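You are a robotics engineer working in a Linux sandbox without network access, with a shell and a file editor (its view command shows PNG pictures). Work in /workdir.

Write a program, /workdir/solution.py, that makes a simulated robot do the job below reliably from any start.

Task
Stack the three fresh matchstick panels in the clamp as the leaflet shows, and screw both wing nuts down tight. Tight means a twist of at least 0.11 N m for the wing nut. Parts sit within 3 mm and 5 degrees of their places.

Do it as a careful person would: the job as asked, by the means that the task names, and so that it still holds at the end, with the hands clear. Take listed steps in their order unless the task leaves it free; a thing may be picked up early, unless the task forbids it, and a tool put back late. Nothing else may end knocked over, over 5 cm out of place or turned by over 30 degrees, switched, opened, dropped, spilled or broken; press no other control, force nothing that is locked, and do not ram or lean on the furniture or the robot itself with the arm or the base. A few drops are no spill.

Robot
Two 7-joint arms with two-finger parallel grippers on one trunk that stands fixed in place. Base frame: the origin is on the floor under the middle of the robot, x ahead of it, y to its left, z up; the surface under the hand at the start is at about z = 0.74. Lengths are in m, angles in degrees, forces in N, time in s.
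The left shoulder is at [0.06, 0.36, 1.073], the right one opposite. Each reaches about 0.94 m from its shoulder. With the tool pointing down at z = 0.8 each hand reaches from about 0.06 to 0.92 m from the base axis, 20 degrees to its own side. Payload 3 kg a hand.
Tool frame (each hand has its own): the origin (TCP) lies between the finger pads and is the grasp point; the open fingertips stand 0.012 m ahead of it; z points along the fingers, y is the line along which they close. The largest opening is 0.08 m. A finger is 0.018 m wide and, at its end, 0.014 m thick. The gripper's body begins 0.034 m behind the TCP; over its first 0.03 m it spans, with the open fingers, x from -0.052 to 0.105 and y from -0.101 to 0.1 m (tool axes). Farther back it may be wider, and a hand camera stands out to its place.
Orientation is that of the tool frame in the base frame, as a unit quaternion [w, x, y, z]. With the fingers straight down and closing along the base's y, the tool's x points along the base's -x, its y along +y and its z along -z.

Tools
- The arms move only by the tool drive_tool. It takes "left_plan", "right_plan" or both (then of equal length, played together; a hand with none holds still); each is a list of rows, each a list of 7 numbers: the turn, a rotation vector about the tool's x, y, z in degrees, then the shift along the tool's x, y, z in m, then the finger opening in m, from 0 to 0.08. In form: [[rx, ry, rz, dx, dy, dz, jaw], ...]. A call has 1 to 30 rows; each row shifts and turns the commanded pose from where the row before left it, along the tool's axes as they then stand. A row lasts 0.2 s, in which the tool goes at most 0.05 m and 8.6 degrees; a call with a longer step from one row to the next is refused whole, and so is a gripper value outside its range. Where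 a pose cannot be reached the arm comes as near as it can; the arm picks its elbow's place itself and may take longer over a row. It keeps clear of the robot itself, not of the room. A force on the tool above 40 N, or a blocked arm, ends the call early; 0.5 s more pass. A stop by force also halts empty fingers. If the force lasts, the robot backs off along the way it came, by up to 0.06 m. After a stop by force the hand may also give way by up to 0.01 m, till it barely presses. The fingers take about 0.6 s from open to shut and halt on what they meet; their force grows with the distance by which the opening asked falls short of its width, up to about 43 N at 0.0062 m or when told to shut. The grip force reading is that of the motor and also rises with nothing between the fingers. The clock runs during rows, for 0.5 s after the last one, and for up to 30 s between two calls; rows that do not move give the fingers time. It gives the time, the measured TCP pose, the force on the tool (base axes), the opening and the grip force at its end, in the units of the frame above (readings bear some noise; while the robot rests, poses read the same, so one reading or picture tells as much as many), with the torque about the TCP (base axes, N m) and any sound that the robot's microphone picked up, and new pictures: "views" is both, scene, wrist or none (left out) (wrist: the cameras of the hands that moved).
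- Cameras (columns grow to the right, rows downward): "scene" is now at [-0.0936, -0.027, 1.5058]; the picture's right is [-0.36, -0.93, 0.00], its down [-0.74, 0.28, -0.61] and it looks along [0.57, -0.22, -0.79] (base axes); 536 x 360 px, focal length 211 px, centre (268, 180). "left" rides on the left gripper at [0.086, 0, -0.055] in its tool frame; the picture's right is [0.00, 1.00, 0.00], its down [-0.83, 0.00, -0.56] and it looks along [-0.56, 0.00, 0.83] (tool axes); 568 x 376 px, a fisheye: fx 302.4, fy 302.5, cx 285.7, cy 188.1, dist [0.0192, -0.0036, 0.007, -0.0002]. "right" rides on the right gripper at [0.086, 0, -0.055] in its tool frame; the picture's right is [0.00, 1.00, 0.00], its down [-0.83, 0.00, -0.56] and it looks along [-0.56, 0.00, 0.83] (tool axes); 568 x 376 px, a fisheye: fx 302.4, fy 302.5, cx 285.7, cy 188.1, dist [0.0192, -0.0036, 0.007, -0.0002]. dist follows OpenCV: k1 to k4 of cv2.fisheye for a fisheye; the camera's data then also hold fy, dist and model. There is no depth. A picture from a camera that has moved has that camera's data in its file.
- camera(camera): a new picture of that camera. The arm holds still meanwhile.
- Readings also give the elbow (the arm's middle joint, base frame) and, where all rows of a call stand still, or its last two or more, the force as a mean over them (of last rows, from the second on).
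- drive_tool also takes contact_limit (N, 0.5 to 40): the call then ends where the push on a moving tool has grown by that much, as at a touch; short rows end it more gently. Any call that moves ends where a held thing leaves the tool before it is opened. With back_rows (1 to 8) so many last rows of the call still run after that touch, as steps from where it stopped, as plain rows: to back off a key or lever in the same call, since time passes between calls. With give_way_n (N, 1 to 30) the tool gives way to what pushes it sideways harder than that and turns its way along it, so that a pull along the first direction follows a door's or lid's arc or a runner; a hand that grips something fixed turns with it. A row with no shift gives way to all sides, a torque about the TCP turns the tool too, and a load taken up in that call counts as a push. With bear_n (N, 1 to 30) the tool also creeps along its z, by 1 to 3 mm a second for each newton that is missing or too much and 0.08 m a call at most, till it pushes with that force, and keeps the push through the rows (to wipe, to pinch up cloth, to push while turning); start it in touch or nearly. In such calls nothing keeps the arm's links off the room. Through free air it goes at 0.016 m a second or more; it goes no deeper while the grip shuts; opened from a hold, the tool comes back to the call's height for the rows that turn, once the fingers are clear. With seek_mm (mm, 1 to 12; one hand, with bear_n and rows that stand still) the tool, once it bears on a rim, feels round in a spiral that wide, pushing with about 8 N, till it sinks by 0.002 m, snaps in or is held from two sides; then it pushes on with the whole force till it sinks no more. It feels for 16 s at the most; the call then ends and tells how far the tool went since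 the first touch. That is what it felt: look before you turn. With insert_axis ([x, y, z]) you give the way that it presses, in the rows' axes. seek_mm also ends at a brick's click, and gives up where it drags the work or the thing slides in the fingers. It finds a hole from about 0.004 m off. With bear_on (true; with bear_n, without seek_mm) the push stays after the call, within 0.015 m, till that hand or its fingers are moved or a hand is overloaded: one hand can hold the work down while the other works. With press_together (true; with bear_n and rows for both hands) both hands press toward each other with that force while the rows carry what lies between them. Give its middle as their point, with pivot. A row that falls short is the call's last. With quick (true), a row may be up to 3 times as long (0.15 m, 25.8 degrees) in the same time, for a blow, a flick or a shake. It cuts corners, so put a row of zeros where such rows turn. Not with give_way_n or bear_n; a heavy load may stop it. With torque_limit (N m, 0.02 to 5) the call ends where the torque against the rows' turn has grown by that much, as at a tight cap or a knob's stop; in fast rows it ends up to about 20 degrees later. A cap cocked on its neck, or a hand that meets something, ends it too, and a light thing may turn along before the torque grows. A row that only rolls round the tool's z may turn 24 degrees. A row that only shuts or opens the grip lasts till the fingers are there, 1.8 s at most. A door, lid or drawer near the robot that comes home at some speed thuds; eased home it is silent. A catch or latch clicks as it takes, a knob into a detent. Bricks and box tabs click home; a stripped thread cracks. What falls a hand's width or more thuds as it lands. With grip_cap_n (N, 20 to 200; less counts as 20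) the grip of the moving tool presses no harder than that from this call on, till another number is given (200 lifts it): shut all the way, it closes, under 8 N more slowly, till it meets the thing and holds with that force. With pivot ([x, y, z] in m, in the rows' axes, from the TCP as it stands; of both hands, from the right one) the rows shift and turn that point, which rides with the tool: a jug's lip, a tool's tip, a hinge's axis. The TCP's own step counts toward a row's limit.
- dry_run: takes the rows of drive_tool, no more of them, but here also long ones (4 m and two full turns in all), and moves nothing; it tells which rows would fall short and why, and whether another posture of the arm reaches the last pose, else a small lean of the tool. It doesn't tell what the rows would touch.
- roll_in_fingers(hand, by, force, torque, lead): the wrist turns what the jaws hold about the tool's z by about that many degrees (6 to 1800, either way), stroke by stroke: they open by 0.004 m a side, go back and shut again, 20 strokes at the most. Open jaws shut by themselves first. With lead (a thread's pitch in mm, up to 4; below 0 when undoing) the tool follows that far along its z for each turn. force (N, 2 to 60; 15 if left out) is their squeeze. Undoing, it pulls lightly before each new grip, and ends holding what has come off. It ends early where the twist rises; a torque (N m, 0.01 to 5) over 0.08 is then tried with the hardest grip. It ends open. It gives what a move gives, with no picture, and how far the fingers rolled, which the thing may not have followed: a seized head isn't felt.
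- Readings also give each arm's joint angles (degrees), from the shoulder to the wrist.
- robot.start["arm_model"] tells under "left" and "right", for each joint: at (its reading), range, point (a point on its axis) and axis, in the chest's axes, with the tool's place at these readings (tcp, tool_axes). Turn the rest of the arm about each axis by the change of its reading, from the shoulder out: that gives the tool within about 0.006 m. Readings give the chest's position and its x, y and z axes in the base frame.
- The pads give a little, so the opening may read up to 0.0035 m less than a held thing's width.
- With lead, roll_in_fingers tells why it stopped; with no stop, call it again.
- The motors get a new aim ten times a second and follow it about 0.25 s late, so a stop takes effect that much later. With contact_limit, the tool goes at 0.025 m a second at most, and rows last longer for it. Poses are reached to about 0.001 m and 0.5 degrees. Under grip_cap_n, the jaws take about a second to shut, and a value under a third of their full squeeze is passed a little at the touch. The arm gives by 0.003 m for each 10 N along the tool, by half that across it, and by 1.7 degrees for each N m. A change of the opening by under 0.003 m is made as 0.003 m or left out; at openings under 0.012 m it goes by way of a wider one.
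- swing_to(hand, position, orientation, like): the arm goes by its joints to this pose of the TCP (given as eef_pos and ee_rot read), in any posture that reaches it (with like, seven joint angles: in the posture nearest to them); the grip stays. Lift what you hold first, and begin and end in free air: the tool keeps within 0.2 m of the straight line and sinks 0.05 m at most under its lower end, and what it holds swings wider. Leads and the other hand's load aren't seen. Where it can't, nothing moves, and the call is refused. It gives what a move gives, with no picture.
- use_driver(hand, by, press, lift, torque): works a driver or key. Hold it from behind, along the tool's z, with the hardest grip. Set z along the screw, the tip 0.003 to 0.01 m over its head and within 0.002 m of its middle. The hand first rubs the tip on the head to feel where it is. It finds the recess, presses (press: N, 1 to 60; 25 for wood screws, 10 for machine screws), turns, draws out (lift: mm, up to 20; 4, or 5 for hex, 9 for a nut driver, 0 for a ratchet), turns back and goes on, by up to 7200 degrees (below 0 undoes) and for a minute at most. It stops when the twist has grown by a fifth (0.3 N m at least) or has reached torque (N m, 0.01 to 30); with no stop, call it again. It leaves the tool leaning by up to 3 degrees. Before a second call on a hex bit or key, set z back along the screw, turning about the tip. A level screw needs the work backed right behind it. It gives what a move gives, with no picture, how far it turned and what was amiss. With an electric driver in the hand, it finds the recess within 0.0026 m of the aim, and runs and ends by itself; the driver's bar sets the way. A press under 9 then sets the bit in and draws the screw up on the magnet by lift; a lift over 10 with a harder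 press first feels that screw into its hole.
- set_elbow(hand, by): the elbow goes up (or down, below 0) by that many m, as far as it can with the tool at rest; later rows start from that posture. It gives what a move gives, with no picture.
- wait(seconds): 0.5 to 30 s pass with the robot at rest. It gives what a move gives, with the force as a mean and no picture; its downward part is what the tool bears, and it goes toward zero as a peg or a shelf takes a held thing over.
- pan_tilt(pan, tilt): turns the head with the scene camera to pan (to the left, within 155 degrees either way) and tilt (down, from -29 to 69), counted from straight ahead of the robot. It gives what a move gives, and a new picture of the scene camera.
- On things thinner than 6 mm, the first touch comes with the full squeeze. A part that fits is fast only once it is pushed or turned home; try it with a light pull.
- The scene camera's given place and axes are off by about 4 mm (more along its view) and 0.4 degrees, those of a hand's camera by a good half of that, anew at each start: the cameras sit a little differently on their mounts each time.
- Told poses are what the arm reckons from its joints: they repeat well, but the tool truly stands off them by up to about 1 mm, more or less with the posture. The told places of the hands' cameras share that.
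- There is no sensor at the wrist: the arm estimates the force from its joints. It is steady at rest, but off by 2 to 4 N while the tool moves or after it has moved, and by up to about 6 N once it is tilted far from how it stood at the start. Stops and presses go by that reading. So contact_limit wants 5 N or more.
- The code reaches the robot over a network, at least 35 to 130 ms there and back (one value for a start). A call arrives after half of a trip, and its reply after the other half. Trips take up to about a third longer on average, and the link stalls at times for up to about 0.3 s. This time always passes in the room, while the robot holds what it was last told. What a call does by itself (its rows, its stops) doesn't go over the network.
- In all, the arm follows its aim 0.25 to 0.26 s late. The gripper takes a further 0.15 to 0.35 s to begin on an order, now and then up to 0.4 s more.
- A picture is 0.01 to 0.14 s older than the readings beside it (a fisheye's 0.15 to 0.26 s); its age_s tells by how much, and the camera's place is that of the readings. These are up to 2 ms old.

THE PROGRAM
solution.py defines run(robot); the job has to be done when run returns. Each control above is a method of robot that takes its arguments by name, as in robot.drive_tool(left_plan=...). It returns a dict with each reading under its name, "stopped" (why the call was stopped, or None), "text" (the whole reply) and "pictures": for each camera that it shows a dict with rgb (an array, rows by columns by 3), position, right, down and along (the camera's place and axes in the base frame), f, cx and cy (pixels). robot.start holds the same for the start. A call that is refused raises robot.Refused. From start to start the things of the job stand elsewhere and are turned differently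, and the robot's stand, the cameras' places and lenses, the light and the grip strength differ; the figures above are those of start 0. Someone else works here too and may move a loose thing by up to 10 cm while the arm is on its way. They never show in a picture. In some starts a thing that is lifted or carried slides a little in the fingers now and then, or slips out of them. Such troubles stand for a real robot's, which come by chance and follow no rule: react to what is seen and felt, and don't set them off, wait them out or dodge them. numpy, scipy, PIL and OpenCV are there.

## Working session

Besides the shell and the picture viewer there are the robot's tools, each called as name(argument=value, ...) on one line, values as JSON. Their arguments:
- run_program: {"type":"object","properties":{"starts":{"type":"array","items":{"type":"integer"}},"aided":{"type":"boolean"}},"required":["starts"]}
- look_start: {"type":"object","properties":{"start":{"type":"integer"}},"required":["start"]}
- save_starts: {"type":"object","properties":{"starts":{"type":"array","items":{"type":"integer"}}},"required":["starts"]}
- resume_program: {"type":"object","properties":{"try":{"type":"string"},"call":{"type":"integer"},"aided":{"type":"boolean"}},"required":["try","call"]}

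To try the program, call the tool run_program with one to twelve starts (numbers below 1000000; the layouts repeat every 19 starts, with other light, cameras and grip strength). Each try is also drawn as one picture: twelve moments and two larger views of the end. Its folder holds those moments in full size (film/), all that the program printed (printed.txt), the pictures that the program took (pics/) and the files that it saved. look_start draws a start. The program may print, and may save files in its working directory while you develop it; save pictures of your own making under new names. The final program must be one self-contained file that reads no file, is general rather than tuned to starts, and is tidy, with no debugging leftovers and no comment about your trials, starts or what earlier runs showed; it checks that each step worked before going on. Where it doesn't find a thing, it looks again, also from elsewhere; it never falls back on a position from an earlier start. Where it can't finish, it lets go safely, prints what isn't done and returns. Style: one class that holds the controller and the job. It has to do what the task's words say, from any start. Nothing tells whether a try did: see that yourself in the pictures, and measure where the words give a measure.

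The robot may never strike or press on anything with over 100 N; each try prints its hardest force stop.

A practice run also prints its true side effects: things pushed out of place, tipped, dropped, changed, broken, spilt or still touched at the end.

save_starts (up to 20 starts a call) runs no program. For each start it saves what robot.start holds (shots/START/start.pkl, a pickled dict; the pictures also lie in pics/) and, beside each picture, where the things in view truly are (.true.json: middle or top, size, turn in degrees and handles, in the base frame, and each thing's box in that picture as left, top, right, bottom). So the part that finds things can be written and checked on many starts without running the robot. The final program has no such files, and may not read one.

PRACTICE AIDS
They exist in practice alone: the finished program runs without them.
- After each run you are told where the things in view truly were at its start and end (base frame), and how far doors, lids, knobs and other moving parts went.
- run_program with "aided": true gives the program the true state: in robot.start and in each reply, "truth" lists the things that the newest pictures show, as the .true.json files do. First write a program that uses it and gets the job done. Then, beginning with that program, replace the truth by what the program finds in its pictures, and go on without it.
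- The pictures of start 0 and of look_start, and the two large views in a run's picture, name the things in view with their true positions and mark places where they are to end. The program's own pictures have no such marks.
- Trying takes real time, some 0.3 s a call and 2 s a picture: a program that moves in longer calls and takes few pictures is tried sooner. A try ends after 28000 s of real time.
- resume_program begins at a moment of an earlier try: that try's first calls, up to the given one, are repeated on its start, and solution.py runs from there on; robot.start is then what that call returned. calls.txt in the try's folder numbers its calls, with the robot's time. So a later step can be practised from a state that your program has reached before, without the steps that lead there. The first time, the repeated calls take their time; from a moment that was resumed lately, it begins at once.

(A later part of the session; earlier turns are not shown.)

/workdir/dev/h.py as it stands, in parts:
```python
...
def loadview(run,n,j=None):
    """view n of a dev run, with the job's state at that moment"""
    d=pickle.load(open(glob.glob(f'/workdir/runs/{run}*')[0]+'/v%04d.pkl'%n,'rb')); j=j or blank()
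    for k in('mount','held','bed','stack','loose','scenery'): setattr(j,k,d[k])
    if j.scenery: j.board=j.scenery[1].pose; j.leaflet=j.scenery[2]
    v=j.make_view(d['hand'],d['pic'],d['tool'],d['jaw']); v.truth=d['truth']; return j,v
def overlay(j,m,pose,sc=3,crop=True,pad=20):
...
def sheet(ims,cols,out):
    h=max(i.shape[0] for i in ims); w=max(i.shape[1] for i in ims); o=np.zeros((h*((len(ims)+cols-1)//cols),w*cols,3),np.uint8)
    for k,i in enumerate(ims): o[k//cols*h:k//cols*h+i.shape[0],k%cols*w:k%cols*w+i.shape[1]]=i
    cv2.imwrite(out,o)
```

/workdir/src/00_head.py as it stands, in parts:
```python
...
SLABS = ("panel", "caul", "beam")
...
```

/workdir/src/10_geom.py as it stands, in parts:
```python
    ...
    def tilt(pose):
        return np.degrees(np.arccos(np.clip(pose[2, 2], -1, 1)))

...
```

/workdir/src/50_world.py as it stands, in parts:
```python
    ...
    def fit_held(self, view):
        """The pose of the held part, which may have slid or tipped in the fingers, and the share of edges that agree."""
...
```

```bash
cd /workdir && grep -h "level\|sink" runs/027_start[401]/notes.txt | cut -c1-60 | awk '{printf "%s %s %s %s %s %s %s| ", $2,$3,$4,$5,$6,$7,$8}'; echo; echo; grep -B2 -A3 FAIL runs/027_start[01]/notes.txt | cut -c14-230; grep -i "force on the tool.*N\|51" runs/027_start1/log.txt | grep -i stop | grep -v contact_limit | grep -v torque_limit | cut -c1-330
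```

```text
level True tilt 0.3 share 0.24 panel| level True tilt 0.1 share 0.97 caul| level True tilt 0.3 share 0.38 panel| level True tilt 0.1 share 0.84 caul| level True tilt 0.1 share 0.41 panel| level False tilt 8.7 share 0.44 beam| level True tilt 8.0 share 0.40 beam| level True tilt 0.5 share 0.73 collar| level True tilt 1.8 share 0.73 collar| sink short 8.7 at 861.8  | sink short 8.4 at 861.9  | level True tilt 0.4 share 0.27 panel| level True tilt 3.9 share 0.94 caul| level True tilt 1.1 share 0.34 panel| level True tilt 0.2 share 0.87 caul| level True tilt 0.3 share 0.31 panel| level True tilt 0.3 share 0.74 beam| level True tilt 0.5 share 0.72 collar| sink short 25.3 at 871.5  | level True tilt 0.2 share 0.73 collar| sink short 14.6 at 866.9  | sink short 8.3 at 861.7  | level True tilt 0.5 share 0.26 panel| level True tilt 0.6 share 0.94 caul| level True tilt 1.4 share 0.37 panel| sink short 6.5 at 811.4  | level True tilt 0.3 share 0.90 caul| level True tilt 0.1 share 0.42 panel| sink short 32.6 at 863.4  | sink short 32.2 at 862.9  | sink short 32.5 at 863.2  | sink short 44.4 at 875.1  | sink short 31.5 at 862.2  | sink short 30.7 at 861.4  | sink short 40.1 at 871.1  | level True tilt 0.3 share 0.39 beam| sink short 24.5 at 867.2  | level True tilt 2.0 share 0.70 collar| level True tilt 0.8 share 0.71 collar| sink short 9.2 at 861.6  | sink short 14.4 at 868.1  | 

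t0/notes.txt-[236] examined r collar (637 -228 758) y-0.3 t0 err [0.9 0.7 0.5] y59.7 truetilt 0 score 0.63
t0/notes.txt-[237] grip r cost 0.0 w22 open44 pitch0 lean0 twist92 z766.5
t0/notes.txt:[241] FAIL the collar isn't where it was share 0.00
t0/notes.txt-[261] stock nut(417 -168 761 y-88 t125), nut(378 -233 762 y47 t0), collar(707 -311 745 y-74 t0), collar(628 -148 760 y-32 t16)
t0/notes.txt-[265] examined r collar (627 -148 758) y-76.8 t0 err [0.1 0.8 0.5] y-16.8 truetilt 0 score 0.66
t0/notes.txt-[266] grip r cost 1.5 w22 open44 pitch0 lean0 twist128 z766.5

t0/notes.txt-[525] resists True 2 steps z 855.7 w 17.6 0.76
t0/notes.txt-[527] == advance tightening a nut t 994.9 real 1007
t0/notes.txt:[531] FAIL the nut isn't between the fingers share 0.84
t0/notes.txt-[551] stock 
t0/notes.txt-[568] resists True 2 steps z 856.1 w 18.4 0.92

t1/notes.txt-[102] level True tilt 3.9 share 0.94 caul (589 -119 786) y90.6 t4 err [ 0.5  0.9 -0.7] y-0.4 truetilt 4
t1/notes.txt-[104] == advance putting on a panel t 212.3 real 177
t1/notes.txt:[111] FAIL the panel isn't where it was share 0.34
t1/notes.txt-[126] stock beam(726 -445 761 y45 t8), caul(494 -359 767 y90 t0), panel(663 115 766 y-90 t0), panel(484 114 766 y-90 t0), nut(675 -189 762 y127 t0), nut(446 -135 762 y166 t0), collar(717 -86 758 y-76 t0),
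t1/notes.txt-[132] examined l panel (483 114 766) y-89.9 t0 err [-0.9 -0.5 -0.2] y0.1 truetilt 0 score 0.42
t1/notes.txt-[133] grip l cost 0.0 w42 open64 pitch0 lean0 twist-16 z775.5
```

```bash
cd /workdir && grep -v "contact_limit\|torque_limit\|seek_mm" runs/027_start1/log.txt | grep -i "stopped" -B3 -A2 | cut -c1-300; echo; awk '$1>=519 && $1<=533' runs/027_start0/log.txt | grep -v "^ " | cut -c1-150; echo; sed -n '/putting on a beam/,/putting on a collar/p' runs/027_start[40]/notes.txt | cut -c1-190 | head -30
```

```text
519 r 1 {} [0.538, -0.2406, 0.8574] F [0.6, -1.4, 2.1] T [0.05, 0.11, -0.01] w 0.0558 j [ 39  14 -24  38] 982.6  
520 r 1 {} [0.539, -0.2413, 0.8552] F [0.8, -1.4, 3.2] T [0.0, 0.11, -0.03] w 0.0558 j [ 39  14 -24  37] 983.4  
521 r 9 {} [0.5386, -0.2414, 0.8559] F [1.1, -0.1, 2.5] T [0.01, 0.14, -0.09] w 0.0558 j [  12   13    2 -133] 985.8  
522 r 1 {'grip_cap_n': 20} [0.5388, -0.2415, 0.8558] F [-1.5, 0.0, 2.4] T [-0.09, -0.11, -0.04] w 0.0168 j [  12   13    2 -133] 988.8  
523 r 15 {'torque_limit': 0.35} [0.5386, -0.2413, 0.8557] F [0.4, -0.4, 2.5] T [-0.06, 0.01, 0.11] w 0.0172 j [  16   13   -2 -100] 990.6 stopped in r
524 r 1 {} [0.5386, -0.2413, 0.8557] F [0.6, -1.5, 1.3] T [0.03, 0.15, 0.75] w 0.0176 j [ 16  13  -2 -98] 991.4  
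525 r 3 {} [0.5386, -0.2413, 0.8557] F [0.0, -1.5, 1.7] T [0.03, 0.14, 0.76] w 0.0176 j [ 16  13  -2 -98] 992.6  
526 r 1 {} [0.5386, -0.2413, 0.8557] F [-0.5, -0.5, 1.1] T [-0.04, 0.08, 0.06] w 0.0556 j [ 16  13  -2 -97] 993.7  
527 r 3 {} [0.5382, -0.2413, 0.8854] F [-0.8, -0.7, 3.1] T [0.07, -0.03, -0.15] w 0.0556 j [ 16   9  -2 -97] 994.9  
528 r 1 {} [0.5384, -0.2412, 0.8856] F [-0.8, -0.6, 3.1] T [0.06, -0.03, -0.14] w 0.0556 j [ 16   9  -2 -97] 995.7  
529 r 12 {} [0.5386, -0.0968, 0.8927] F [-0.2, 0.2, 2.1] T [-0.17, -0.02, 0.04] w 0.0556 j [  20   15    8 -130] 998.7  
530 r 8 {'contact_limit': 8} [0.539, -0.0968, 0.8559] F [-0.4, -0.7, 3.8] T [-0.04, 0.06, 0.11] w 0.0556 j [  20   20    8 -129] 1000.9  
531 r 1 {'grip_cap_n': 20} [0.5389, -0.0972, 0.8559] F [-1.3, 0.5, 3.7] T [-0.12, -0.05, 0.07] w 0.0388 j [  20   20    8 -130] 1002.7  
532 r 1 {} [0.5389, -0.0972, 0.8559] F [-1.0, 0.8, 3.7] T [-0.11, -0.03, 0.06] w 0.0488 j [  20   20    8 -130] 1003.7  
533 r 3 {} [0.5385, -0.0966, 0.8866] F [0.6, 0.3, 1.3] T [-0.11, 0.07, 0.01] w 0.0488 j [  20   16    9 -130] 1004.9  

[197] == advance putting on a beam t 348.9 real 269
[204] examined r beam (610 -499 761) y90.8 t0 err [0.8 1.2 0. ] y-0.2 truetilt 0 score 0.70
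[205] grip r cost 0.0 w42 open64 pitch0 lean0 twist61 z765.5
[215]  held [ 0.   0.  -0.2] [0 0 0] 0.83 e[-1.   0.7 -0.5] held [-0.4 -0.6  0.2] [0 0 0] 0.81 e[-1.1 -0.4  0.7] bed [-0.2  0.4  0. ] 0.43 0.73
[220] level False tilt 8.7 share 0.44 beam (539 -168 831) y89.9 t9 err [ 1.1  1.6 10. ] y-0.1 truetilt 0
[225]  held [ 0.1  0.3 -0.3] [0 0 0] 0.84 e[-0.3 -0.1  0.4] held [ 0.1  0.4 -0.4] [0 0 0] 0.82 e[-0.7  0.4 -0.9] bed [-0.8 -0.2  0. ] 0.37 0.66
[229] level True tilt 8.0 share 0.40 beam (539 -168 829) y90.1 t8 err [1.3 2.1 7.8] y0.1 truetilt 1
[231] == advance putting on a collar t 403.1 real 322
[173] == advance putting on a beam t 314.0 real 253
[180] examined r beam (685 -355 761) y97.8 t0 err [-0.4 -0.7  0. ] y-0.2 truetilt 0 score 0.69
[181] grip r cost 3.6 w42 open64 pitch0 lean10 twist53 z772.6
[191]  held [-0.9  0.5  0.6] [0 0 0] 0.63 e[-0.3  0.2  0.7] held [ 0.3 -0.1 -0.4] [0 0 0] 0.60 e[-0.6  0.1  1.2] bed [0.8 0.6 0. ] 0.01 0.51
[201] sink short 32.6 at 863.4
[206]  held [-0.2  0.6 -0.1] [0 0 0] 0.63 e[-0.6  0.7  0.6] held [ 0.  -0.2 -0.1] [0 0 0] 0.60 e[-0.4 -0.1  1. ] bed [-0.9  0.1  0. ] 0.48 0.73
[209] sink short 32.2 at 862.9
[218] sink short 32.5 at 863.2
[227] sink short 44.4 at 875.1
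[236] sink short 31.5 at 862.2
[240] sink short 30.7 at 861.4
[245]  held [ 0.1 -0.2  0.3] [0 1 0] 0.65 e[-0.1 -0.2 -0. ] held [0.2 0.  0.1] [0 0 0] 0.69 e[-0.5  0.6 -0.1] bed [-0.6 -0.1  0. ] 0.12 0.67
[255] sink short 40.1 at 871.1
[265] level True tilt 0.3 share 0.39 beam (589 -220 821) y89.5 t0 err [ 0.   0.2 -0.5] y-0.5 truetilt 4
[267] == advance putting on a collar t 427.0 real 351
```

```bash
cd /workdir/dev && ls ../runs/027_start4/ | grep "^v0[12]" | tr '\n' ' ' | tail -c 330; ls ../runs/027_start0/ | grep "^v02[0-3]" | tr '\n' ' '
```

```text
v0101.pkl v0108.pkl v0110.pkl v0114.pkl v0119.pkl v0121.pkl v0133.pkl v0135.pkl v0145.pkl v0152.pkl v0154.pkl v0159.pkl v0164.pkl v0166.pkl v0171.pkl v0178.pkl v0180.pkl v0184.pkl v0189.pkl v0191.pkl v0204.pkl v0206.pkl v0243.pkl v0245.pkl v0265.pkl v0270.pkl v0272.pkl v0276.pkl v0281.pkl v0283.pkl v0296.pkl v0298.pkl v0202.pkl v0204.pkl v0208.pkl v0213.pkl v0215.pkl v0220.pkl v0223.pkl v0225.pkl v0229.pkl v0234.pkl v0236.pkl 
```

```bash
cd /workdir/dev && cat > t18.py <<'E'
from h import *
ims=[]
for a in sys.argv[1:]:
    run,n=a.split(':'); n=int(n)
    j,v=loadview(run,n); res=[]; f0=j.fit
    def ff(*a,**k):
        r=f0(*a,**k); res.append((r[1],r[0],j.dbg[0][0] if r[1] else None)); return r
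    j.fit=ff
    P,s=j.fit_held(v)
    s,p,m=[r for r in res if r[1] is P][0]; im=overlay(j,m,p,sc=1.0,crop=False) if j.held.kind in SLABS else overlay(j,m,p,sc=376,pad=40); cv2.putText(im,'%d %.2f t%.0f first %.2f'%(n,s,j.tilt(P),res[0][0]),(5,20),0,.7,(0,255,255),2); ims.append(im)
sheet(ims,2 if len(ims)<=4 else 3,'a.png')
E
python3 t18.py 027_start4:189 027_start4:265 027_start0:220 027_start4:281 027_start4:283 027_start4:325; awk '$1>=184 && $1<=203' ../runs/027_start4/log.txt | grep -v "^ " | cut -c1-150; grep -n "N" ../runs/027_start1/log.txt | grep -v "None\|dry" | head -5 | cut -c1-400
```

```text
184 camera 47
185 r 10 {'contact_limit': 8} [0.6843, -0.3666, 0.7728] F [0.4, 2.6, 0.0] T [-0.26, -0.18, 0.12] w 0.0638 j [-24  41  20 -78] 337.2  
186 r 1 {'grip_cap_n': 35} [0.684, -0.3665, 0.7725] F [0.1, 2.4, 0.0] T [-0.26, -0.18, 0.15] w 0.0427 j [-24  41  20 -78] 339.1  
187 r 2 {} [0.6839, -0.3663, 0.7927] F [1.2, 0.6, -0.7] T [0.01, -0.1, 0.13] w 0.0427 j [-25  38  22 -78] 340.1  
188 r 9 {} [0.6593, -0.2613, 0.9049] F [-0.8, 1.3, -1.6] T [-0.12, -0.19, 0.18] w 0.0427 j [-20  26  31 -68] 342.6  
189 camera 48
190 r 7 {} [0.5183, -0.2606, 0.905] F [0.1, 0.9, 0.6] T [-0.02, -0.1, 0.07] w 0.0427 j [-26   4  38 -75] 345.0  
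191 camera 49
192 r 5 {} [0.5906, -0.233, 0.9043] F [-0.7, 1.1, -2.3] T [0.07, -0.34, 0.14] w 0.0427 j [-21  16  34 -67] 347.1  
193 r 6 {'contact_limit': 8} [0.59, -0.2326, 0.8796] F [0.5, 2.1, -0.4] T [-0.26, -0.14, 0.18] w 0.0427 j [-22  20  34 -64] 348.9  
194 r 1 {} [0.5901, -0.2329, 0.8794] F [0.4, 2.1, -0.8] T [-0.04, -0.18, 0.16] w 0.0427 j [-22  20  35 -64] 349.7  
195 r 1 {} [0.5906, -0.2332, 0.8787] F [0.5, 1.5, -0.7] T [-0.06, -0.13, 0.11] w 0.0427 j [-22  20  35 -64] 350.5  
196 r 1 {} [0.5904, -0.2333, 0.8794] F [0.3, 1.2, -1.5] T [-0.1, -0.13, 0.09] w 0.0427 j [-22  20  35 -64] 351.4  
197 r 1 {} [0.5893, -0.2329, 0.8791] F [0.5, 0.1, -1.2] T [0.02, 0.05, 0.11] w 0.0427 j [-22  20  35 -64] 352.2  
198 r 1 {} [0.5896, -0.2332, 0.879] F [0.5, 0.0, -1.2] T [0.09, -0.03, 0.03] w 0.0427 j [-22  20  34 -64] 353.1  
199 r 1 {} [0.5896, -0.2332, 0.8787] F [1.2, 0.5, -0.7] T [0.04, 0.03, 0.09] w 0.0427 j [-22  20  34 -64] 353.9  
200 r 1 {} [0.5913, -0.2331, 0.8791] F [0.4, 0.1, -1.8] T [-0.07, -0.06, 0.14] w 0.0427 j [-22  20  35 -64] 354.8  
201 r 10 {'contact_limit': 8} [0.5904, -0.2329, 0.8634] F [0.0, 0.7, -0.1] T [0.1, -0.15, 0.0] w 0.0427 j [-20  22  33 -63] 356.4 stopped in row 5 (ri
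202 r 4 {'contact_limit': 8} [0.5904, -0.2324, 0.879] F [0.4, -0.2, -2.2] T [0.05, -0.21, 0.08] w 0.0427 j [-22  20  34 -64] 357.8  
203 r 5 {} [0.6594, -0.2619, 0.9045] F [0.8, 0.4, -2.0] T [0.06, -0.11, 0.14] w 0.0427 j [-21  26  32 -68] 359.5  
81:45 r 11 {'contact_limit': 8} [0.3878, -0.1435, 0.7522] F [1.4, 1.6, -0.8] T [-0.29, 0.04, 0.06] w 0.0619 j [ 3 25 20 52] 112.0 stopped in row 11 (right hand): the force on the tool passed its limit at 51 N (the readings are from after the stop); the commanded pose is now the measured one 
```

View /workdir/dev/a.png

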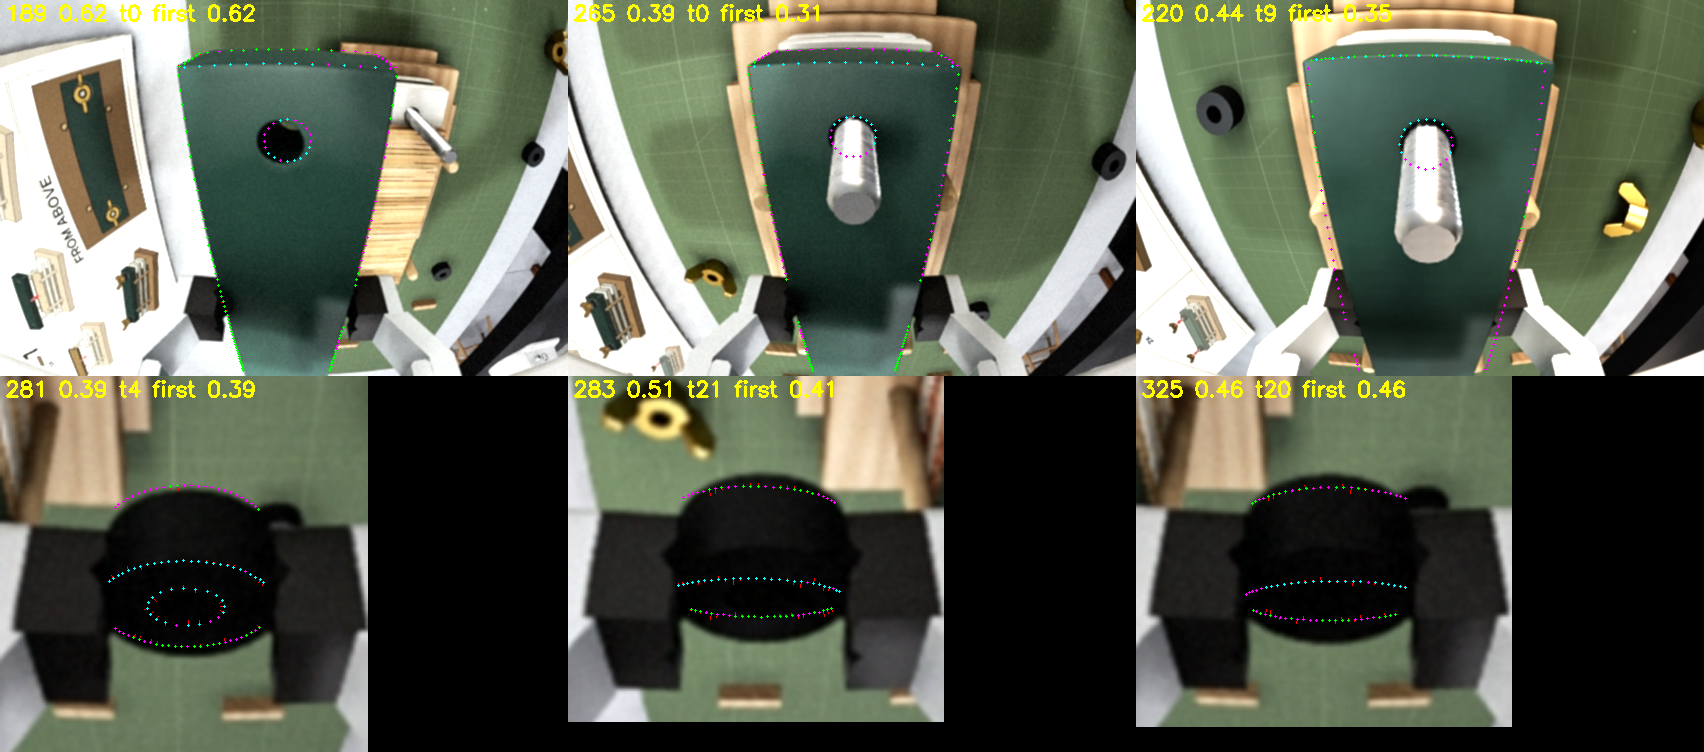

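```bash
cd /workdir && wc -l src/*.py dev/*.py && cat src/00_head.py src/10_geom.py src/20_vision.py
```

```text
    73 src/00_head.py
   143 src/10_geom.py
   185 src/20_vision.py
   203 src/30_find.py
   168 src/40_move.py
   127 src/50_world.py
   149 src/60_grip.py
   208 src/70_job.py
    53 dev/base.py
    36 dev/cam.py
    36 dev/col.py
    10 dev/dv.py
    12 dev/e1.py
    34 dev/e10.py
    17 dev/e11.py
    12 dev/e12.py
    11 dev/e13.py
    33 dev/e2.py
    17 dev/e20.py
    18 dev/e21.py
    16 dev/e3.py
    35 dev/e4.py
    27 dev/e5.py
    23 dev/e6.py
    18 dev/e7.py
    18 dev/e8.py
    13 dev/e9.py
     2 dev/ed.py
    48 dev/h.py
    10 dev/list.py
   485 dev/main.py
     9 dev/mont.py
    10 dev/sn.py
    12 dev/t1.py
    38 dev/t10.py
    12 dev/t12.py
    21 dev/t13.py
    15 dev/t14.py
     6 dev/t15.py
    12 dev/t16.py
    19 dev/t17.py
    11 dev/t18.py
     7 dev/t19.py
    14 dev/t2.py
    29 dev/t3.py
    12 dev/t4.py
    15 dev/t5.py
    24 dev/t6.py
    12 dev/t7.py
    23 dev/t8.py
    11 dev/t9.py
    78 dev/wrap.py
  2630 total
"""Stack three matchstick panels in the clamp and screw both wing nuts down.

The leaflet's order is panel, caul, panel, caul, panel, beam, two collars, two wing nuts.
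Things are found by colour and shape in the pictures of the hand cameras, and measured by
fitting their edges. Grips and ways are planned on a height map of all that was found.
Poses are 4 x 4 matrices, lengths are in m and angles in degrees. A step that fails raises
InterruptedError and is tried again; RuntimeError ends the job.
"""
import itertools
from types import SimpleNamespace

import cv2
import numpy as np
from scipy.spatial import ConvexHull
from scipy.spatial.transform import Rotation

# The robot. With DOWN, the fingers point down and the hand camera is on the robot's side of them.
SIDE = {"left": 1, "right": -1}
SHOULDER = {"left": np.array([0.06, 0.36, 1.073]), "right": np.array([0.06, -0.36, 1.073])}
PARK = {"left": (0.38, 0.58, 1.06), "right": (0.38, -0.58, 1.06)}
PARK_JOINTS = [-35, -30, 0, 149, 0, 60, -45]
DOWN = np.diag([-1.0, 1.0, -1.0, 1.0])
TIP = 0.012
TWIST_RANGE = 134

# Levels of the table, the green board on it, the rests under the slabs, and the clamp's bed.
TABLE = 0.740
MAT = TABLE + 0.012
RISER = MAT + 0.010
BED = MAT + 0.018
MAT_COLOUR = np.array([0.875, 1.0, 0.745], np.float32)

# The kit. A part's origin is its middle, that of the bed or the board the middle of its top.
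SIZE = {"panel": (0.133, 0.042, 0.0075), "caul": (0.176, 0.042, 0.010), "beam": (0.176, 0.042, 0.018),
        "collar": (0.022, 0.022, 0.011), "nut": (0.040, 0.018, 0.021), "bed": (0.190, 0.096, 0.018)}
COLOUR = {"panel": "wood", "caul": "white", "beam": "teal", "collar": "black", "nut": "brass", "bed": "wood"}
SLABS = ("panel", "caul", "beam")
ROUND = ("collar", "nut")
BOARD = (0.84, 0.30)
LEAFLET = (0.193, 0.42, 0.265)
STUD_X, STUD_TOP, HOLE, LEAD = 0.072, 0.084, 0.0048, 0.00125
WING = ((7, 2.5), (13, 4), (20, 15), (19.3, 19.5), (17, 21), (12.5, 21), (7, 11))
ORDER = ("panel", "caul", "panel", "caul", "panel", "beam", "collar", "collar", "nut", "nut")

# The twist that the nuts are given, in N m: well over the 0.11 asked, since its reading is noisy.
# The fingers slip round a seated nut's hub by WING_PLAY before they meet its wings.
TIGHT = 0.4
WING_PLAY = 40

# The squeeze on round parts and on slabs, in N. The light one also limits the twist on a nut.
GRIP = (20, 35)

# Cell sizes of the colour charts and of the height map, and the map's corner and size.
CELL = 0.003
MAP_CELL, MAP_CORNER, MAP_SHAPE = 0.002, np.array([0.0, -0.9]), (550, 850)


class ClampJob:
    """The controller of both arms, what it knows of the table, and the job."""

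    def __init__(self, robot):
        self.robot, self.state = robot, robot.start
        self.models = self.kit_models()
        self.lies = {kind: self.ways_to_lie(kind) for kind in ROUND}
        self.body, self.finger = self.hand_shape()
        self.mount = {hand: np.eye(4) for hand in SIDE}
        self.gain = {hand: np.full(3, 1 / 110, np.float32) for hand in SIDE}
        self.jaw = {hand: 0.08 for hand in SIDE}
        self.chance = np.random.default_rng(0)
        self.board = self.leaflet = self.bed = self.held = None
        self.scenery, self.loose, self.stack, self.slack = [], [], [], []
        self.surveys = self.setbacks = 0

    # ---------------------------------------------------------------- geometry

    @staticmethod
    def pose(at=(0, 0, 0), x=0.0, y=0.0, z=0.0):
        """The pose at a place, turned about x, then y, then z."""
        pose = np.eye(4)
        pose[:3, :3] = Rotation.from_euler("xyz", [x, y, z], degrees=True).as_matrix()
        pose[:3, 3] = at
        return pose

    @staticmethod
    def moved(pose, shift=(0, 0, 0), turn=(0, 0, 0)):
        """A pose shifted, and turned about its own origin by a rotation vector, in the outer axes."""
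        out = pose.copy()
        out[:3, :3] = cv2.Rodrigues(np.radians(np.array(turn, float)))[0] @ pose[:3, :3]
        out[:3, 3] += shift
        return out

    @staticmethod
    def gap(start, end):
        """The shift and the turn that take one pose to another."""
        return end[:3, 3] - start[:3, 3], np.degrees(Rotation.from_matrix(end[:3, :3] @ start[:3, :3].T).as_rotvec())

    @staticmethod
    def apply(pose, points):
        return np.asarray(points) @ pose[:3, :3].T + pose[:3, 3]

    @staticmethod
    def yaw(pose):
        return np.degrees(np.arctan2(pose[1, 0], pose[0, 0]))

    @staticmethod
    def tilt(pose):
        return np.degrees(np.arccos(np.clip(pose[2, 2], -1, 1)))

    @staticmethod
    def box(x, y, z):
        return np.array(list(itertools.product(x, y, z)), float)

    @staticmethod
    def rod(radius, z, at=(0, 0), sides=24):
        turns = np.arange(sides) * 2 * np.pi / sides
        return np.array([(at[0] + radius * np.cos(a), at[1] + radius * np.sin(a), h) for a in turns for h in z])

    @staticmethod
    def planes(corners):
        """The faces of a convex solid: a point p is inside where all n.p + d are below zero."""
        return np.unique(ConvexHull(corners).equations.round(7), axis=0)

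    @staticmethod
    def skin(corners, spacing=0.005):
        """Points all over the faces of a convex solid."""
        points = [corners]
        for a, b, c in corners[ConvexHull(corners).simplices]:
            count = int(np.linalg.norm([b - a, c - a, c - b], axis=1).max() / spacing) + 1
            steps = np.array([(i, j) for i in range(count + 1) for j in range(count + 1 - i)]) / count
            points.append(a + steps @ (b - a, c - a))
        points = np.vstack(points)
        return points[np.unique((points / spacing).round(), axis=0, return_index=True)[1]]

    @staticmethod
    def thing(kind, pose):
        return SimpleNamespace(kind=kind, pose=pose)

    def model(self, solids, holes=(), spacing=0.003):
        """A union of convex solids, given as (corners, colour), with points along its edges.

        Each edge point has its direction and the normals of the two faces that meet there.
        Solids without a colour only stand in the way. A hole is (x, z of its rim, radius).
        """
        edges = []
        for corners, colour in solids:
            hull = ConvexHull(corners)
            for face, others in enumerate(hull.neighbors if colour else []):
                for k, other in enumerate(others):
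                    normals = hull.equations[[face, other], :3]
                    if other > face and normals[0] @ normals[1] < 0.999:
                        a, b = corners[np.delete(hull.simplices[face], k)]
                        length = np.linalg.norm(b - a)
                        count = int(np.ceil(length / spacing))
                        edges += [(a + (b - a) * (i + 0.5) / count, (b - a) / length, *normals, colour, False)
                                  for i in range(count)]
        for x, z, radius in holes:
            for c, s, _ in self.rod(1, [0], sides=20):
                edges.append(((x + radius * c, radius * s, z), (-s, c, 0), (0, 0, np.sign(z)), (-c, -s, 0),
                              solids[0][1], True))
        points, along, first, second, colours, rim = (np.array(column) for column in zip(*edges))
        return SimpleNamespace(points=points, along=along, first=first, second=second, colours=colours, rim=rim,
                               solids=[corners for corners, _ in solids],
                               planes=[self.planes(corners) for corners, _ in solids])

    def kit_models(self):
        """The shapes of the parts, of the bed with its studs, guide pins and cleats, and of the scenery."""
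        models = {}
        for kind in SLABS:
            x, y, z = np.array(SIZE[kind]) / 2
            holes = [] if kind == "panel" else [(a, b, HOLE) for a in (-STUD_X, STUD_X) for b in (-z, z)]
            models[kind] = self.model([(self.box((-x, x), (-y, y), (-z, z)), COLOUR[kind])], holes)
        radius, _, z = np.array(SIZE["collar"]) / 2
        models["collar"] = self.model([(self.rod(radius, (-z, z), sides=40), "black")],
                                      [(0, -z, HOLE), (0, z, HOLE)], 0.0015)
        z = SIZE["nut"][2] / 2
        wings = [np.array([(side * a / 1000, y, b / 1000 - z) for a, b in WING for y in (-0.0019, 0.0019)])
                 for side in (-1, 1)]
        models["nut"] = self.model([(solid, "brass") for solid in [self.rod(0.009, (-z, 0.011 - z), sides=32)] + wings],
                                   [(0, -z, 0.0042), (0, 0.011 - z, 0.0042)], 0.0015)
        for kind, model in models.items():
            model.cover = self.planes(self.box(*[(-half, half) for half in np.array(SIZE[kind]) / 2]))

        x, y, z = np.array(SIZE["bed"]) / (2, 2, 1)
        solids = [(self.box((-x, x), (-y, y), (-z, 0)), "wood")]
        for side in (-1, 1):
            solids += [(self.rod(0.0041, (0, STUD_TOP - 0.0005), (side * STUD_X, 0)), "steel"),
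                       (self.box((-0.0665, 0.0665), (side * 0.049, side * 0.057), (-z, -0.008)), None),
                       (self.box((side * 0.096, side * 0.104), (-0.0335, 0.0335), (-z, -0.008)), None)]
            solids += [(self.rod(0.0036, (0, 0.052), (side * 0.0475, b), 8), None) for b in (-0.026, 0.026)]
        models["bed"] = self.model(solids)
        models["bed"].cover = models["bed"].planes[0]

        x, y = np.array(BOARD) / 2
        models["board"] = self.model([(self.box((-x, x), (-y, y), (TABLE - MAT, 0)), "mat")], spacing=0.01)
        models["table"] = SimpleNamespace(solids=[self.box((-x - 0.09, x + 0.09), (-0.6, 0.6), [TABLE - MAT])])
        models["risers"] = SimpleNamespace(solids=[self.box((a - 0.005, a + 0.005), (-0.017, 0.017), [0])
                                                   for a in (-0.045, 0.045)])
        depth, width, height = np.array(LEAFLET) + (0.006, 0.04, 0.005)
        steps = [self.box((k * depth / 2 - 0.003, depth - k * depth / 2), (-width / 2, width / 2), [k * height])
                 for k in np.linspace(0, 0.99, 34)]
        models["leaflet"] = SimpleNamespace(solids=[step + (0, 0, 0.008) for step in steps],
                                            cover=self.planes(np.vstack([steps[0], steps[-1]])))
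        return models

    def hand_shape(self):
        """Points on a gripper's body, camera and wrist with a little room round them, and on its +y finger."""
        stalk = np.vstack([self.box((x - 0.005, x + 0.005), (-0.006, 0.006), (z - 0.005, z + 0.005))
                           for x, z in ((0.03, -0.096), (0.085, -0.071))])
        solids = [self.box((-0.022, 0.034), (-0.103, 0.103), (-0.1, -0.032)),
                  self.box((-0.054, -0.02), (-0.018, 0.018), (-0.09, -0.043)),
                  self.box((0.076, 0.114), (-0.015, 0.015), (-0.088, -0.047)), stalk]
        body = [self.skin(solid, 0.007) for solid in solids] + [self.skin(self.rod(0.09, (-0.25, -0.115)), 0.02)]
        finger = np.vstack([self.box((-0.009, 0.009), (0, 0.014), (-0.008, TIP)),
                            self.box((-0.011, 0.011), (0, 0.03), [-0.034])])
        return np.vstack(body), self.skin(finger, 0.004)

    # ---------------------------------------------------------------- pictures

    def make_view(self, hand, picture, tool, jaw):
        """A picture with its camera, its colours scaled so that grey is grey and the mat's green is one."""
        image = cv2.GaussianBlur(picture["rgb"].astype(np.float32), (0, 0), 0.6)
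        red, green, blue = np.moveaxis(image, 2, 0)
        mat = (green > 1.03 * red) & (green > 1.15 * blue) & (red > 0.98 * blue) & (green > 25)
        if mat.mean() > 0.04:
            gain = MAT_COLOUR / np.median(image[mat], axis=0)
            grey = (self.likeness(image * gain, "white") > 0.2) & (image.max(axis=2) < 245)
            if grey.mean() > 0.02:
                white = np.median(image[grey], axis=0)
                gain = gain[1] * white[1] / white
            self.gain[hand] = gain
        told = np.eye(4)
        told[:3, :3] = Rotation.from_matrix(np.array([picture[k] for k in ("right", "down", "along")]).T).as_matrix()
        told[:3, 3] = picture["position"]
        return SimpleNamespace(hand=hand, image=image * self.gain[hand], told=told, tool=tool, lens=picture,
                               hiders=[(tool, planes) for planes in self.finger_planes(jaw)])

    def finger_planes(self, jaw):
        """The fingers and the gripper's body with some room round them, as they stand in the camera's way."""
        solids = [self.box((-0.05, 0.024), (-0.11, 0.11), (-0.08, -0.034))]
        for side in (-1, 1):
            inner = jaw / 2 - 0.001
            tip = self.box((-0.011, 0.011), (side * inner, side * (inner + 0.017)), (-0.010, 0.014))
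            root = self.box((-0.013, 0.013), (side * (inner + 0.012), side * (inner + 0.045)), (-0.04, -0.03))
            solids += [tip, np.vstack([tip[tip[:, 2] < 0], root])]
        return [self.planes(solid) for solid in solids]

    def camera(self, view):
        return view.told @ self.mount[view.hand]

    def project(self, view, points, camera=None):
        """The pixels of points in a fisheye picture."""
        camera = self.camera(view) if camera is None else camera
        local = (points - camera[:3, 3]) @ camera[:3, :3]
        lens, radius = view.lens, np.hypot(local[..., 0], local[..., 1]) + 1e-12
        angle = np.arctan2(radius, local[..., 2])
        bent = np.minimum(angle, 1.4) ** 2
        scale = angle * (1 + bent * np.polyval(np.array(lens["dist"])[::-1], bent)) / radius
        return local[..., :2] * scale[..., None] * (lens["f"], lens["fy"]) + (lens["cx"] - 0.5, lens["cy"] - 0.5)

    @staticmethod
    def sample(image, pixels):
        pixels = pixels.astype(np.float32)
        return cv2.remap(image, pixels[..., 0], pixels[..., 1], cv2.INTER_LINEAR)

    def in_sight(self, view, points, hiders=()):
        """Which points lie within the picture and behind none of the solids, given as (pose, planes)."""
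        pixels = self.project(view, points)
        seen = ((pixels > 4) & (pixels < np.array(view.image.shape[1::-1]) - 5)).all(axis=1)
        eye = self.camera(view)[:3, 3]
        for pose, planes in [*view.hiders, *hiders]:
            normals = planes[:, :3] @ pose[:3, :3].T
            height = normals @ (eye - pose[:3, 3]) + planes[:, 3] + 0.0002
            rate = (points[seen] - eye) @ normals.T + 1e-12
            reach = -height / rate
            enters = np.where(rate < 0, reach, 0).max(axis=1, initial=0)
            seen[seen] = enters >= np.where(rate > 0, reach, 1).min(axis=1, initial=1)
        return seen

    @staticmethod
    def likeness(image, colour):
        """How much each pixel looks like one of the kit's materials, from 0 to 1."""
        red, green, blue = np.moveaxis(image, -1, 0)
        light = (red + green + blue) / 3
        warm, yellow = (red - green) / (light + 0.08), (green - blue) / (light + 0.08)

        def ramp(value, low, high):
            return np.clip((value - low) / (high - low), 0, 1)

        if colour == "wood":
            return ramp(warm, -0.08, -0.01) * ramp(warm + yellow, 0.05, 0.14)
        if colour == "brass":
            return ramp(warm, -0.07, 0.0) * ramp(yellow - 0.6 * warm, 0.17, 0.29)
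        if colour == "teal":
            return ramp(-warm, 0.06, 0.14) * ramp(warm + yellow, 0.02, -0.08)
        if colour == "mat":
            return ramp(-warm, 0.02, 0.08) * ramp(warm + yellow, -0.02, 0.06) * ramp(yellow, 0.08, 0.18)
        grey = ramp(np.hypot(warm, yellow), 0.24, 0.12)
        if colour == "white":
            return grey * ramp(light, 0.9, 2.1)
        if colour == "black":
            return grey * ramp(light, 1.3, 0.7)
        return grey

    # ---------------------------------------------------------------- measuring by edges

    def visible_edges(self, view, kind, pose, hiders):
        """The edge points of a thing that a view shows, with their pixels and their outward directions there."""
        model = self.models[kind]
        to_eye = self.apply(np.linalg.inv(pose), self.camera(view)[:3, 3]) - model.points
        to_eye /= np.linalg.norm(to_eye, axis=1, keepdims=True)
        first, second = (to_eye * model.first).sum(axis=1), (to_eye * model.second).sum(axis=1)
        outline = (first * second < 0) & ~model.rim
        sharp = (model.first * model.second).sum(axis=1) < 0.5
        crease = np.where(model.rim, first > 0.3, sharp & (np.minimum(first, second) > 0))
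        chosen = np.flatnonzero(outline | crease)
        own = [(pose, planes) for planes in model.planes] if len(model.planes) > 1 else []
        chosen = chosen[self.in_sight(view, self.apply(pose, model.points[chosen]), [*own, *hiders])]
        points = model.points[chosen]
        pixels, along, outward = self.project(view, self.apply(pose, [
            points, points + 1e-4 * model.along[chosen], points + 1e-4 * (model.first + model.second)[chosen]]))
        length = np.linalg.norm(along - pixels, axis=1) + 1e-12
        along = (along - pixels) / length[:, None]
        normal = along[:, ::-1] * (1, -1)
        normal *= np.where((normal * (outward - pixels)).sum(axis=1) < 0, -1, 1)[:, None]
        return SimpleNamespace(view=view, points=points, pixels=pixels, along=along, normal=normal,
                               length=length, outline=outline[chosen], colours=model.colours[chosen])

    def edge_matches(self, view, kind, pose, reach, hiders):
        """A thing's visible edge points, each with the nearest fitting edge within so many pixels."""
        edges = self.visible_edges(view, kind, pose, hiders)
        if len(edges.points) < 5:
            return None
        steps = np.arange(-2 * reach - 3, 2 * reach + 10) / 2
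        lines = edges.pixels[:, None] + steps[:, None] * edges.normal[:, None]
        profile = sum(self.sample(view.image, lines + side * edges.along[:, None]) for side in (-1, 0, 1)) / 3
        like = np.zeros(profile.shape[:2])
        for colour in np.unique(edges.colours):
            like[edges.colours == colour] = self.likeness(profile[edges.colours == colour], colour)
        if kind == "nut":
            like = np.maximum(like, 0.6 * (profile[..., 0] > 1.8))
        light, shiny = profile.mean(axis=2), edges.colours == "steel"
        profile[shiny] = 3 * (profile[shiny] - light[shiny, :, None])
        slope = np.linalg.norm(profile[:, 2:] - profile[:, :-2], axis=2)
        before, here, after = slope[:, 1:-9], slope[:, 2:-8], slope[:, 3:-7]
        inside, outside, steps = like[:, :len(steps) - 12], like[:, 6:-6], steps[3:-9]
        clean = 1 - (0.7 * np.maximum(outside, like[:, 12:]) if kind == "panel" else 0.6 * outside)
        fits = np.where(edges.outline[:, None], inside * clean, 0.5 * np.maximum(inside, outside))
        contrast = here / (light[:, 3:-9] + 0.3)
        score = np.sqrt(contrast) * fits * ((here >= before) & (here > after) & (contrast > 0.04))
        rows, best = np.arange(len(score)), (score * np.exp(-(steps / reach) ** 2)).argmax(axis=1)
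        before, here, after = before[rows, best], here[rows, best], after[rows, best]
        offset = steps[best] + np.clip(0.25 * (after - before) / (2 * here - before - after + 1e-9), -0.25, 0.25)
        edges.found = edges.pixels + offset[:, None] * edges.normal
        edges.weight = np.minimum(score[rows, best] / 0.4, 1)
        edges.clean = np.where(edges.outline & (kind == "panel"), clean[rows, best], 1)
        return edges

    def fit(self, kind, guess, views, spread, reaches=(8, 5, 3, 2, 2), hiders=(), axes=np.eye(3), calibrate=False):
        """Fit a thing's pose to its edges in some views; returns the pose and the share of edges that agree.

        spread tells how far the guess may be off along and about three axes, in m and degrees.
        With calibrate, the way that the camera sits on its mount is fitted as well.
        """
        hand = views[0].hand
        mount = self.mount[hand]
        scale = np.array([*spread, 0.3] + ([0.002] * 3 + [0.25] * 3 if calibrate else []))
        state = np.zeros(len(scale))

        def unpack(values):
            values = values * scale
            seat = self.moved(np.eye(4), values[7:10], values[10:]) if calibrate else None
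            return self.moved(guess, axes @ values[:3], axes @ values[3:6]), values[6], seat

        def errors(values):
            pose, swell, seat = unpack(values)
            return np.concatenate([
                ((self.project(m.view, self.apply(pose, m.points), m.view.told @ seat if calibrate else None)
                  - m.found) * m.normal).sum(axis=1) + swell * m.outline for m in matches])

        for reach in reaches:
            matches = [self.edge_matches(view, kind, unpack(state)[0], reach, hiders) for view in views]
            matches = [m for m in matches if m]
            if not matches:
                self.mount[hand] = mount
                return guess, 0.0
            weight = np.concatenate([m.weight for m in matches])
            error = errors(state)
            slopes = np.array([(errors(state + 1e-3 * unit) - error) / 1e-3 for unit in np.eye(len(state))]).T
            step = np.zeros(len(state))
            for tolerance in (reach, reach / 2, reach / 4, reach / 4):
                trust = weight / (1 + ((error + slopes @ step) / tolerance) ** 2) ** 2 / tolerance
                step = -np.linalg.solve(slopes.T @ (slopes * trust[:, None]) + np.eye(len(state)),
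                                        slopes.T @ (trust * error) + state)
            state += step
            if calibrate:
                self.mount[hand] = unpack(state)[2]
        worth = np.concatenate([np.where(m.outline, 1, 0.4) * m.length / m.length.mean() for m in matches])
        agreed = (np.abs(errors(state)) < 1.2) * (weight > 0.25) * np.concatenate([m.clean for m in matches])
        self.dbg = matches, errors(state), unpack(state)
        return unpack(state)[0], worth @ agreed / max(worth.sum(), 20)
```

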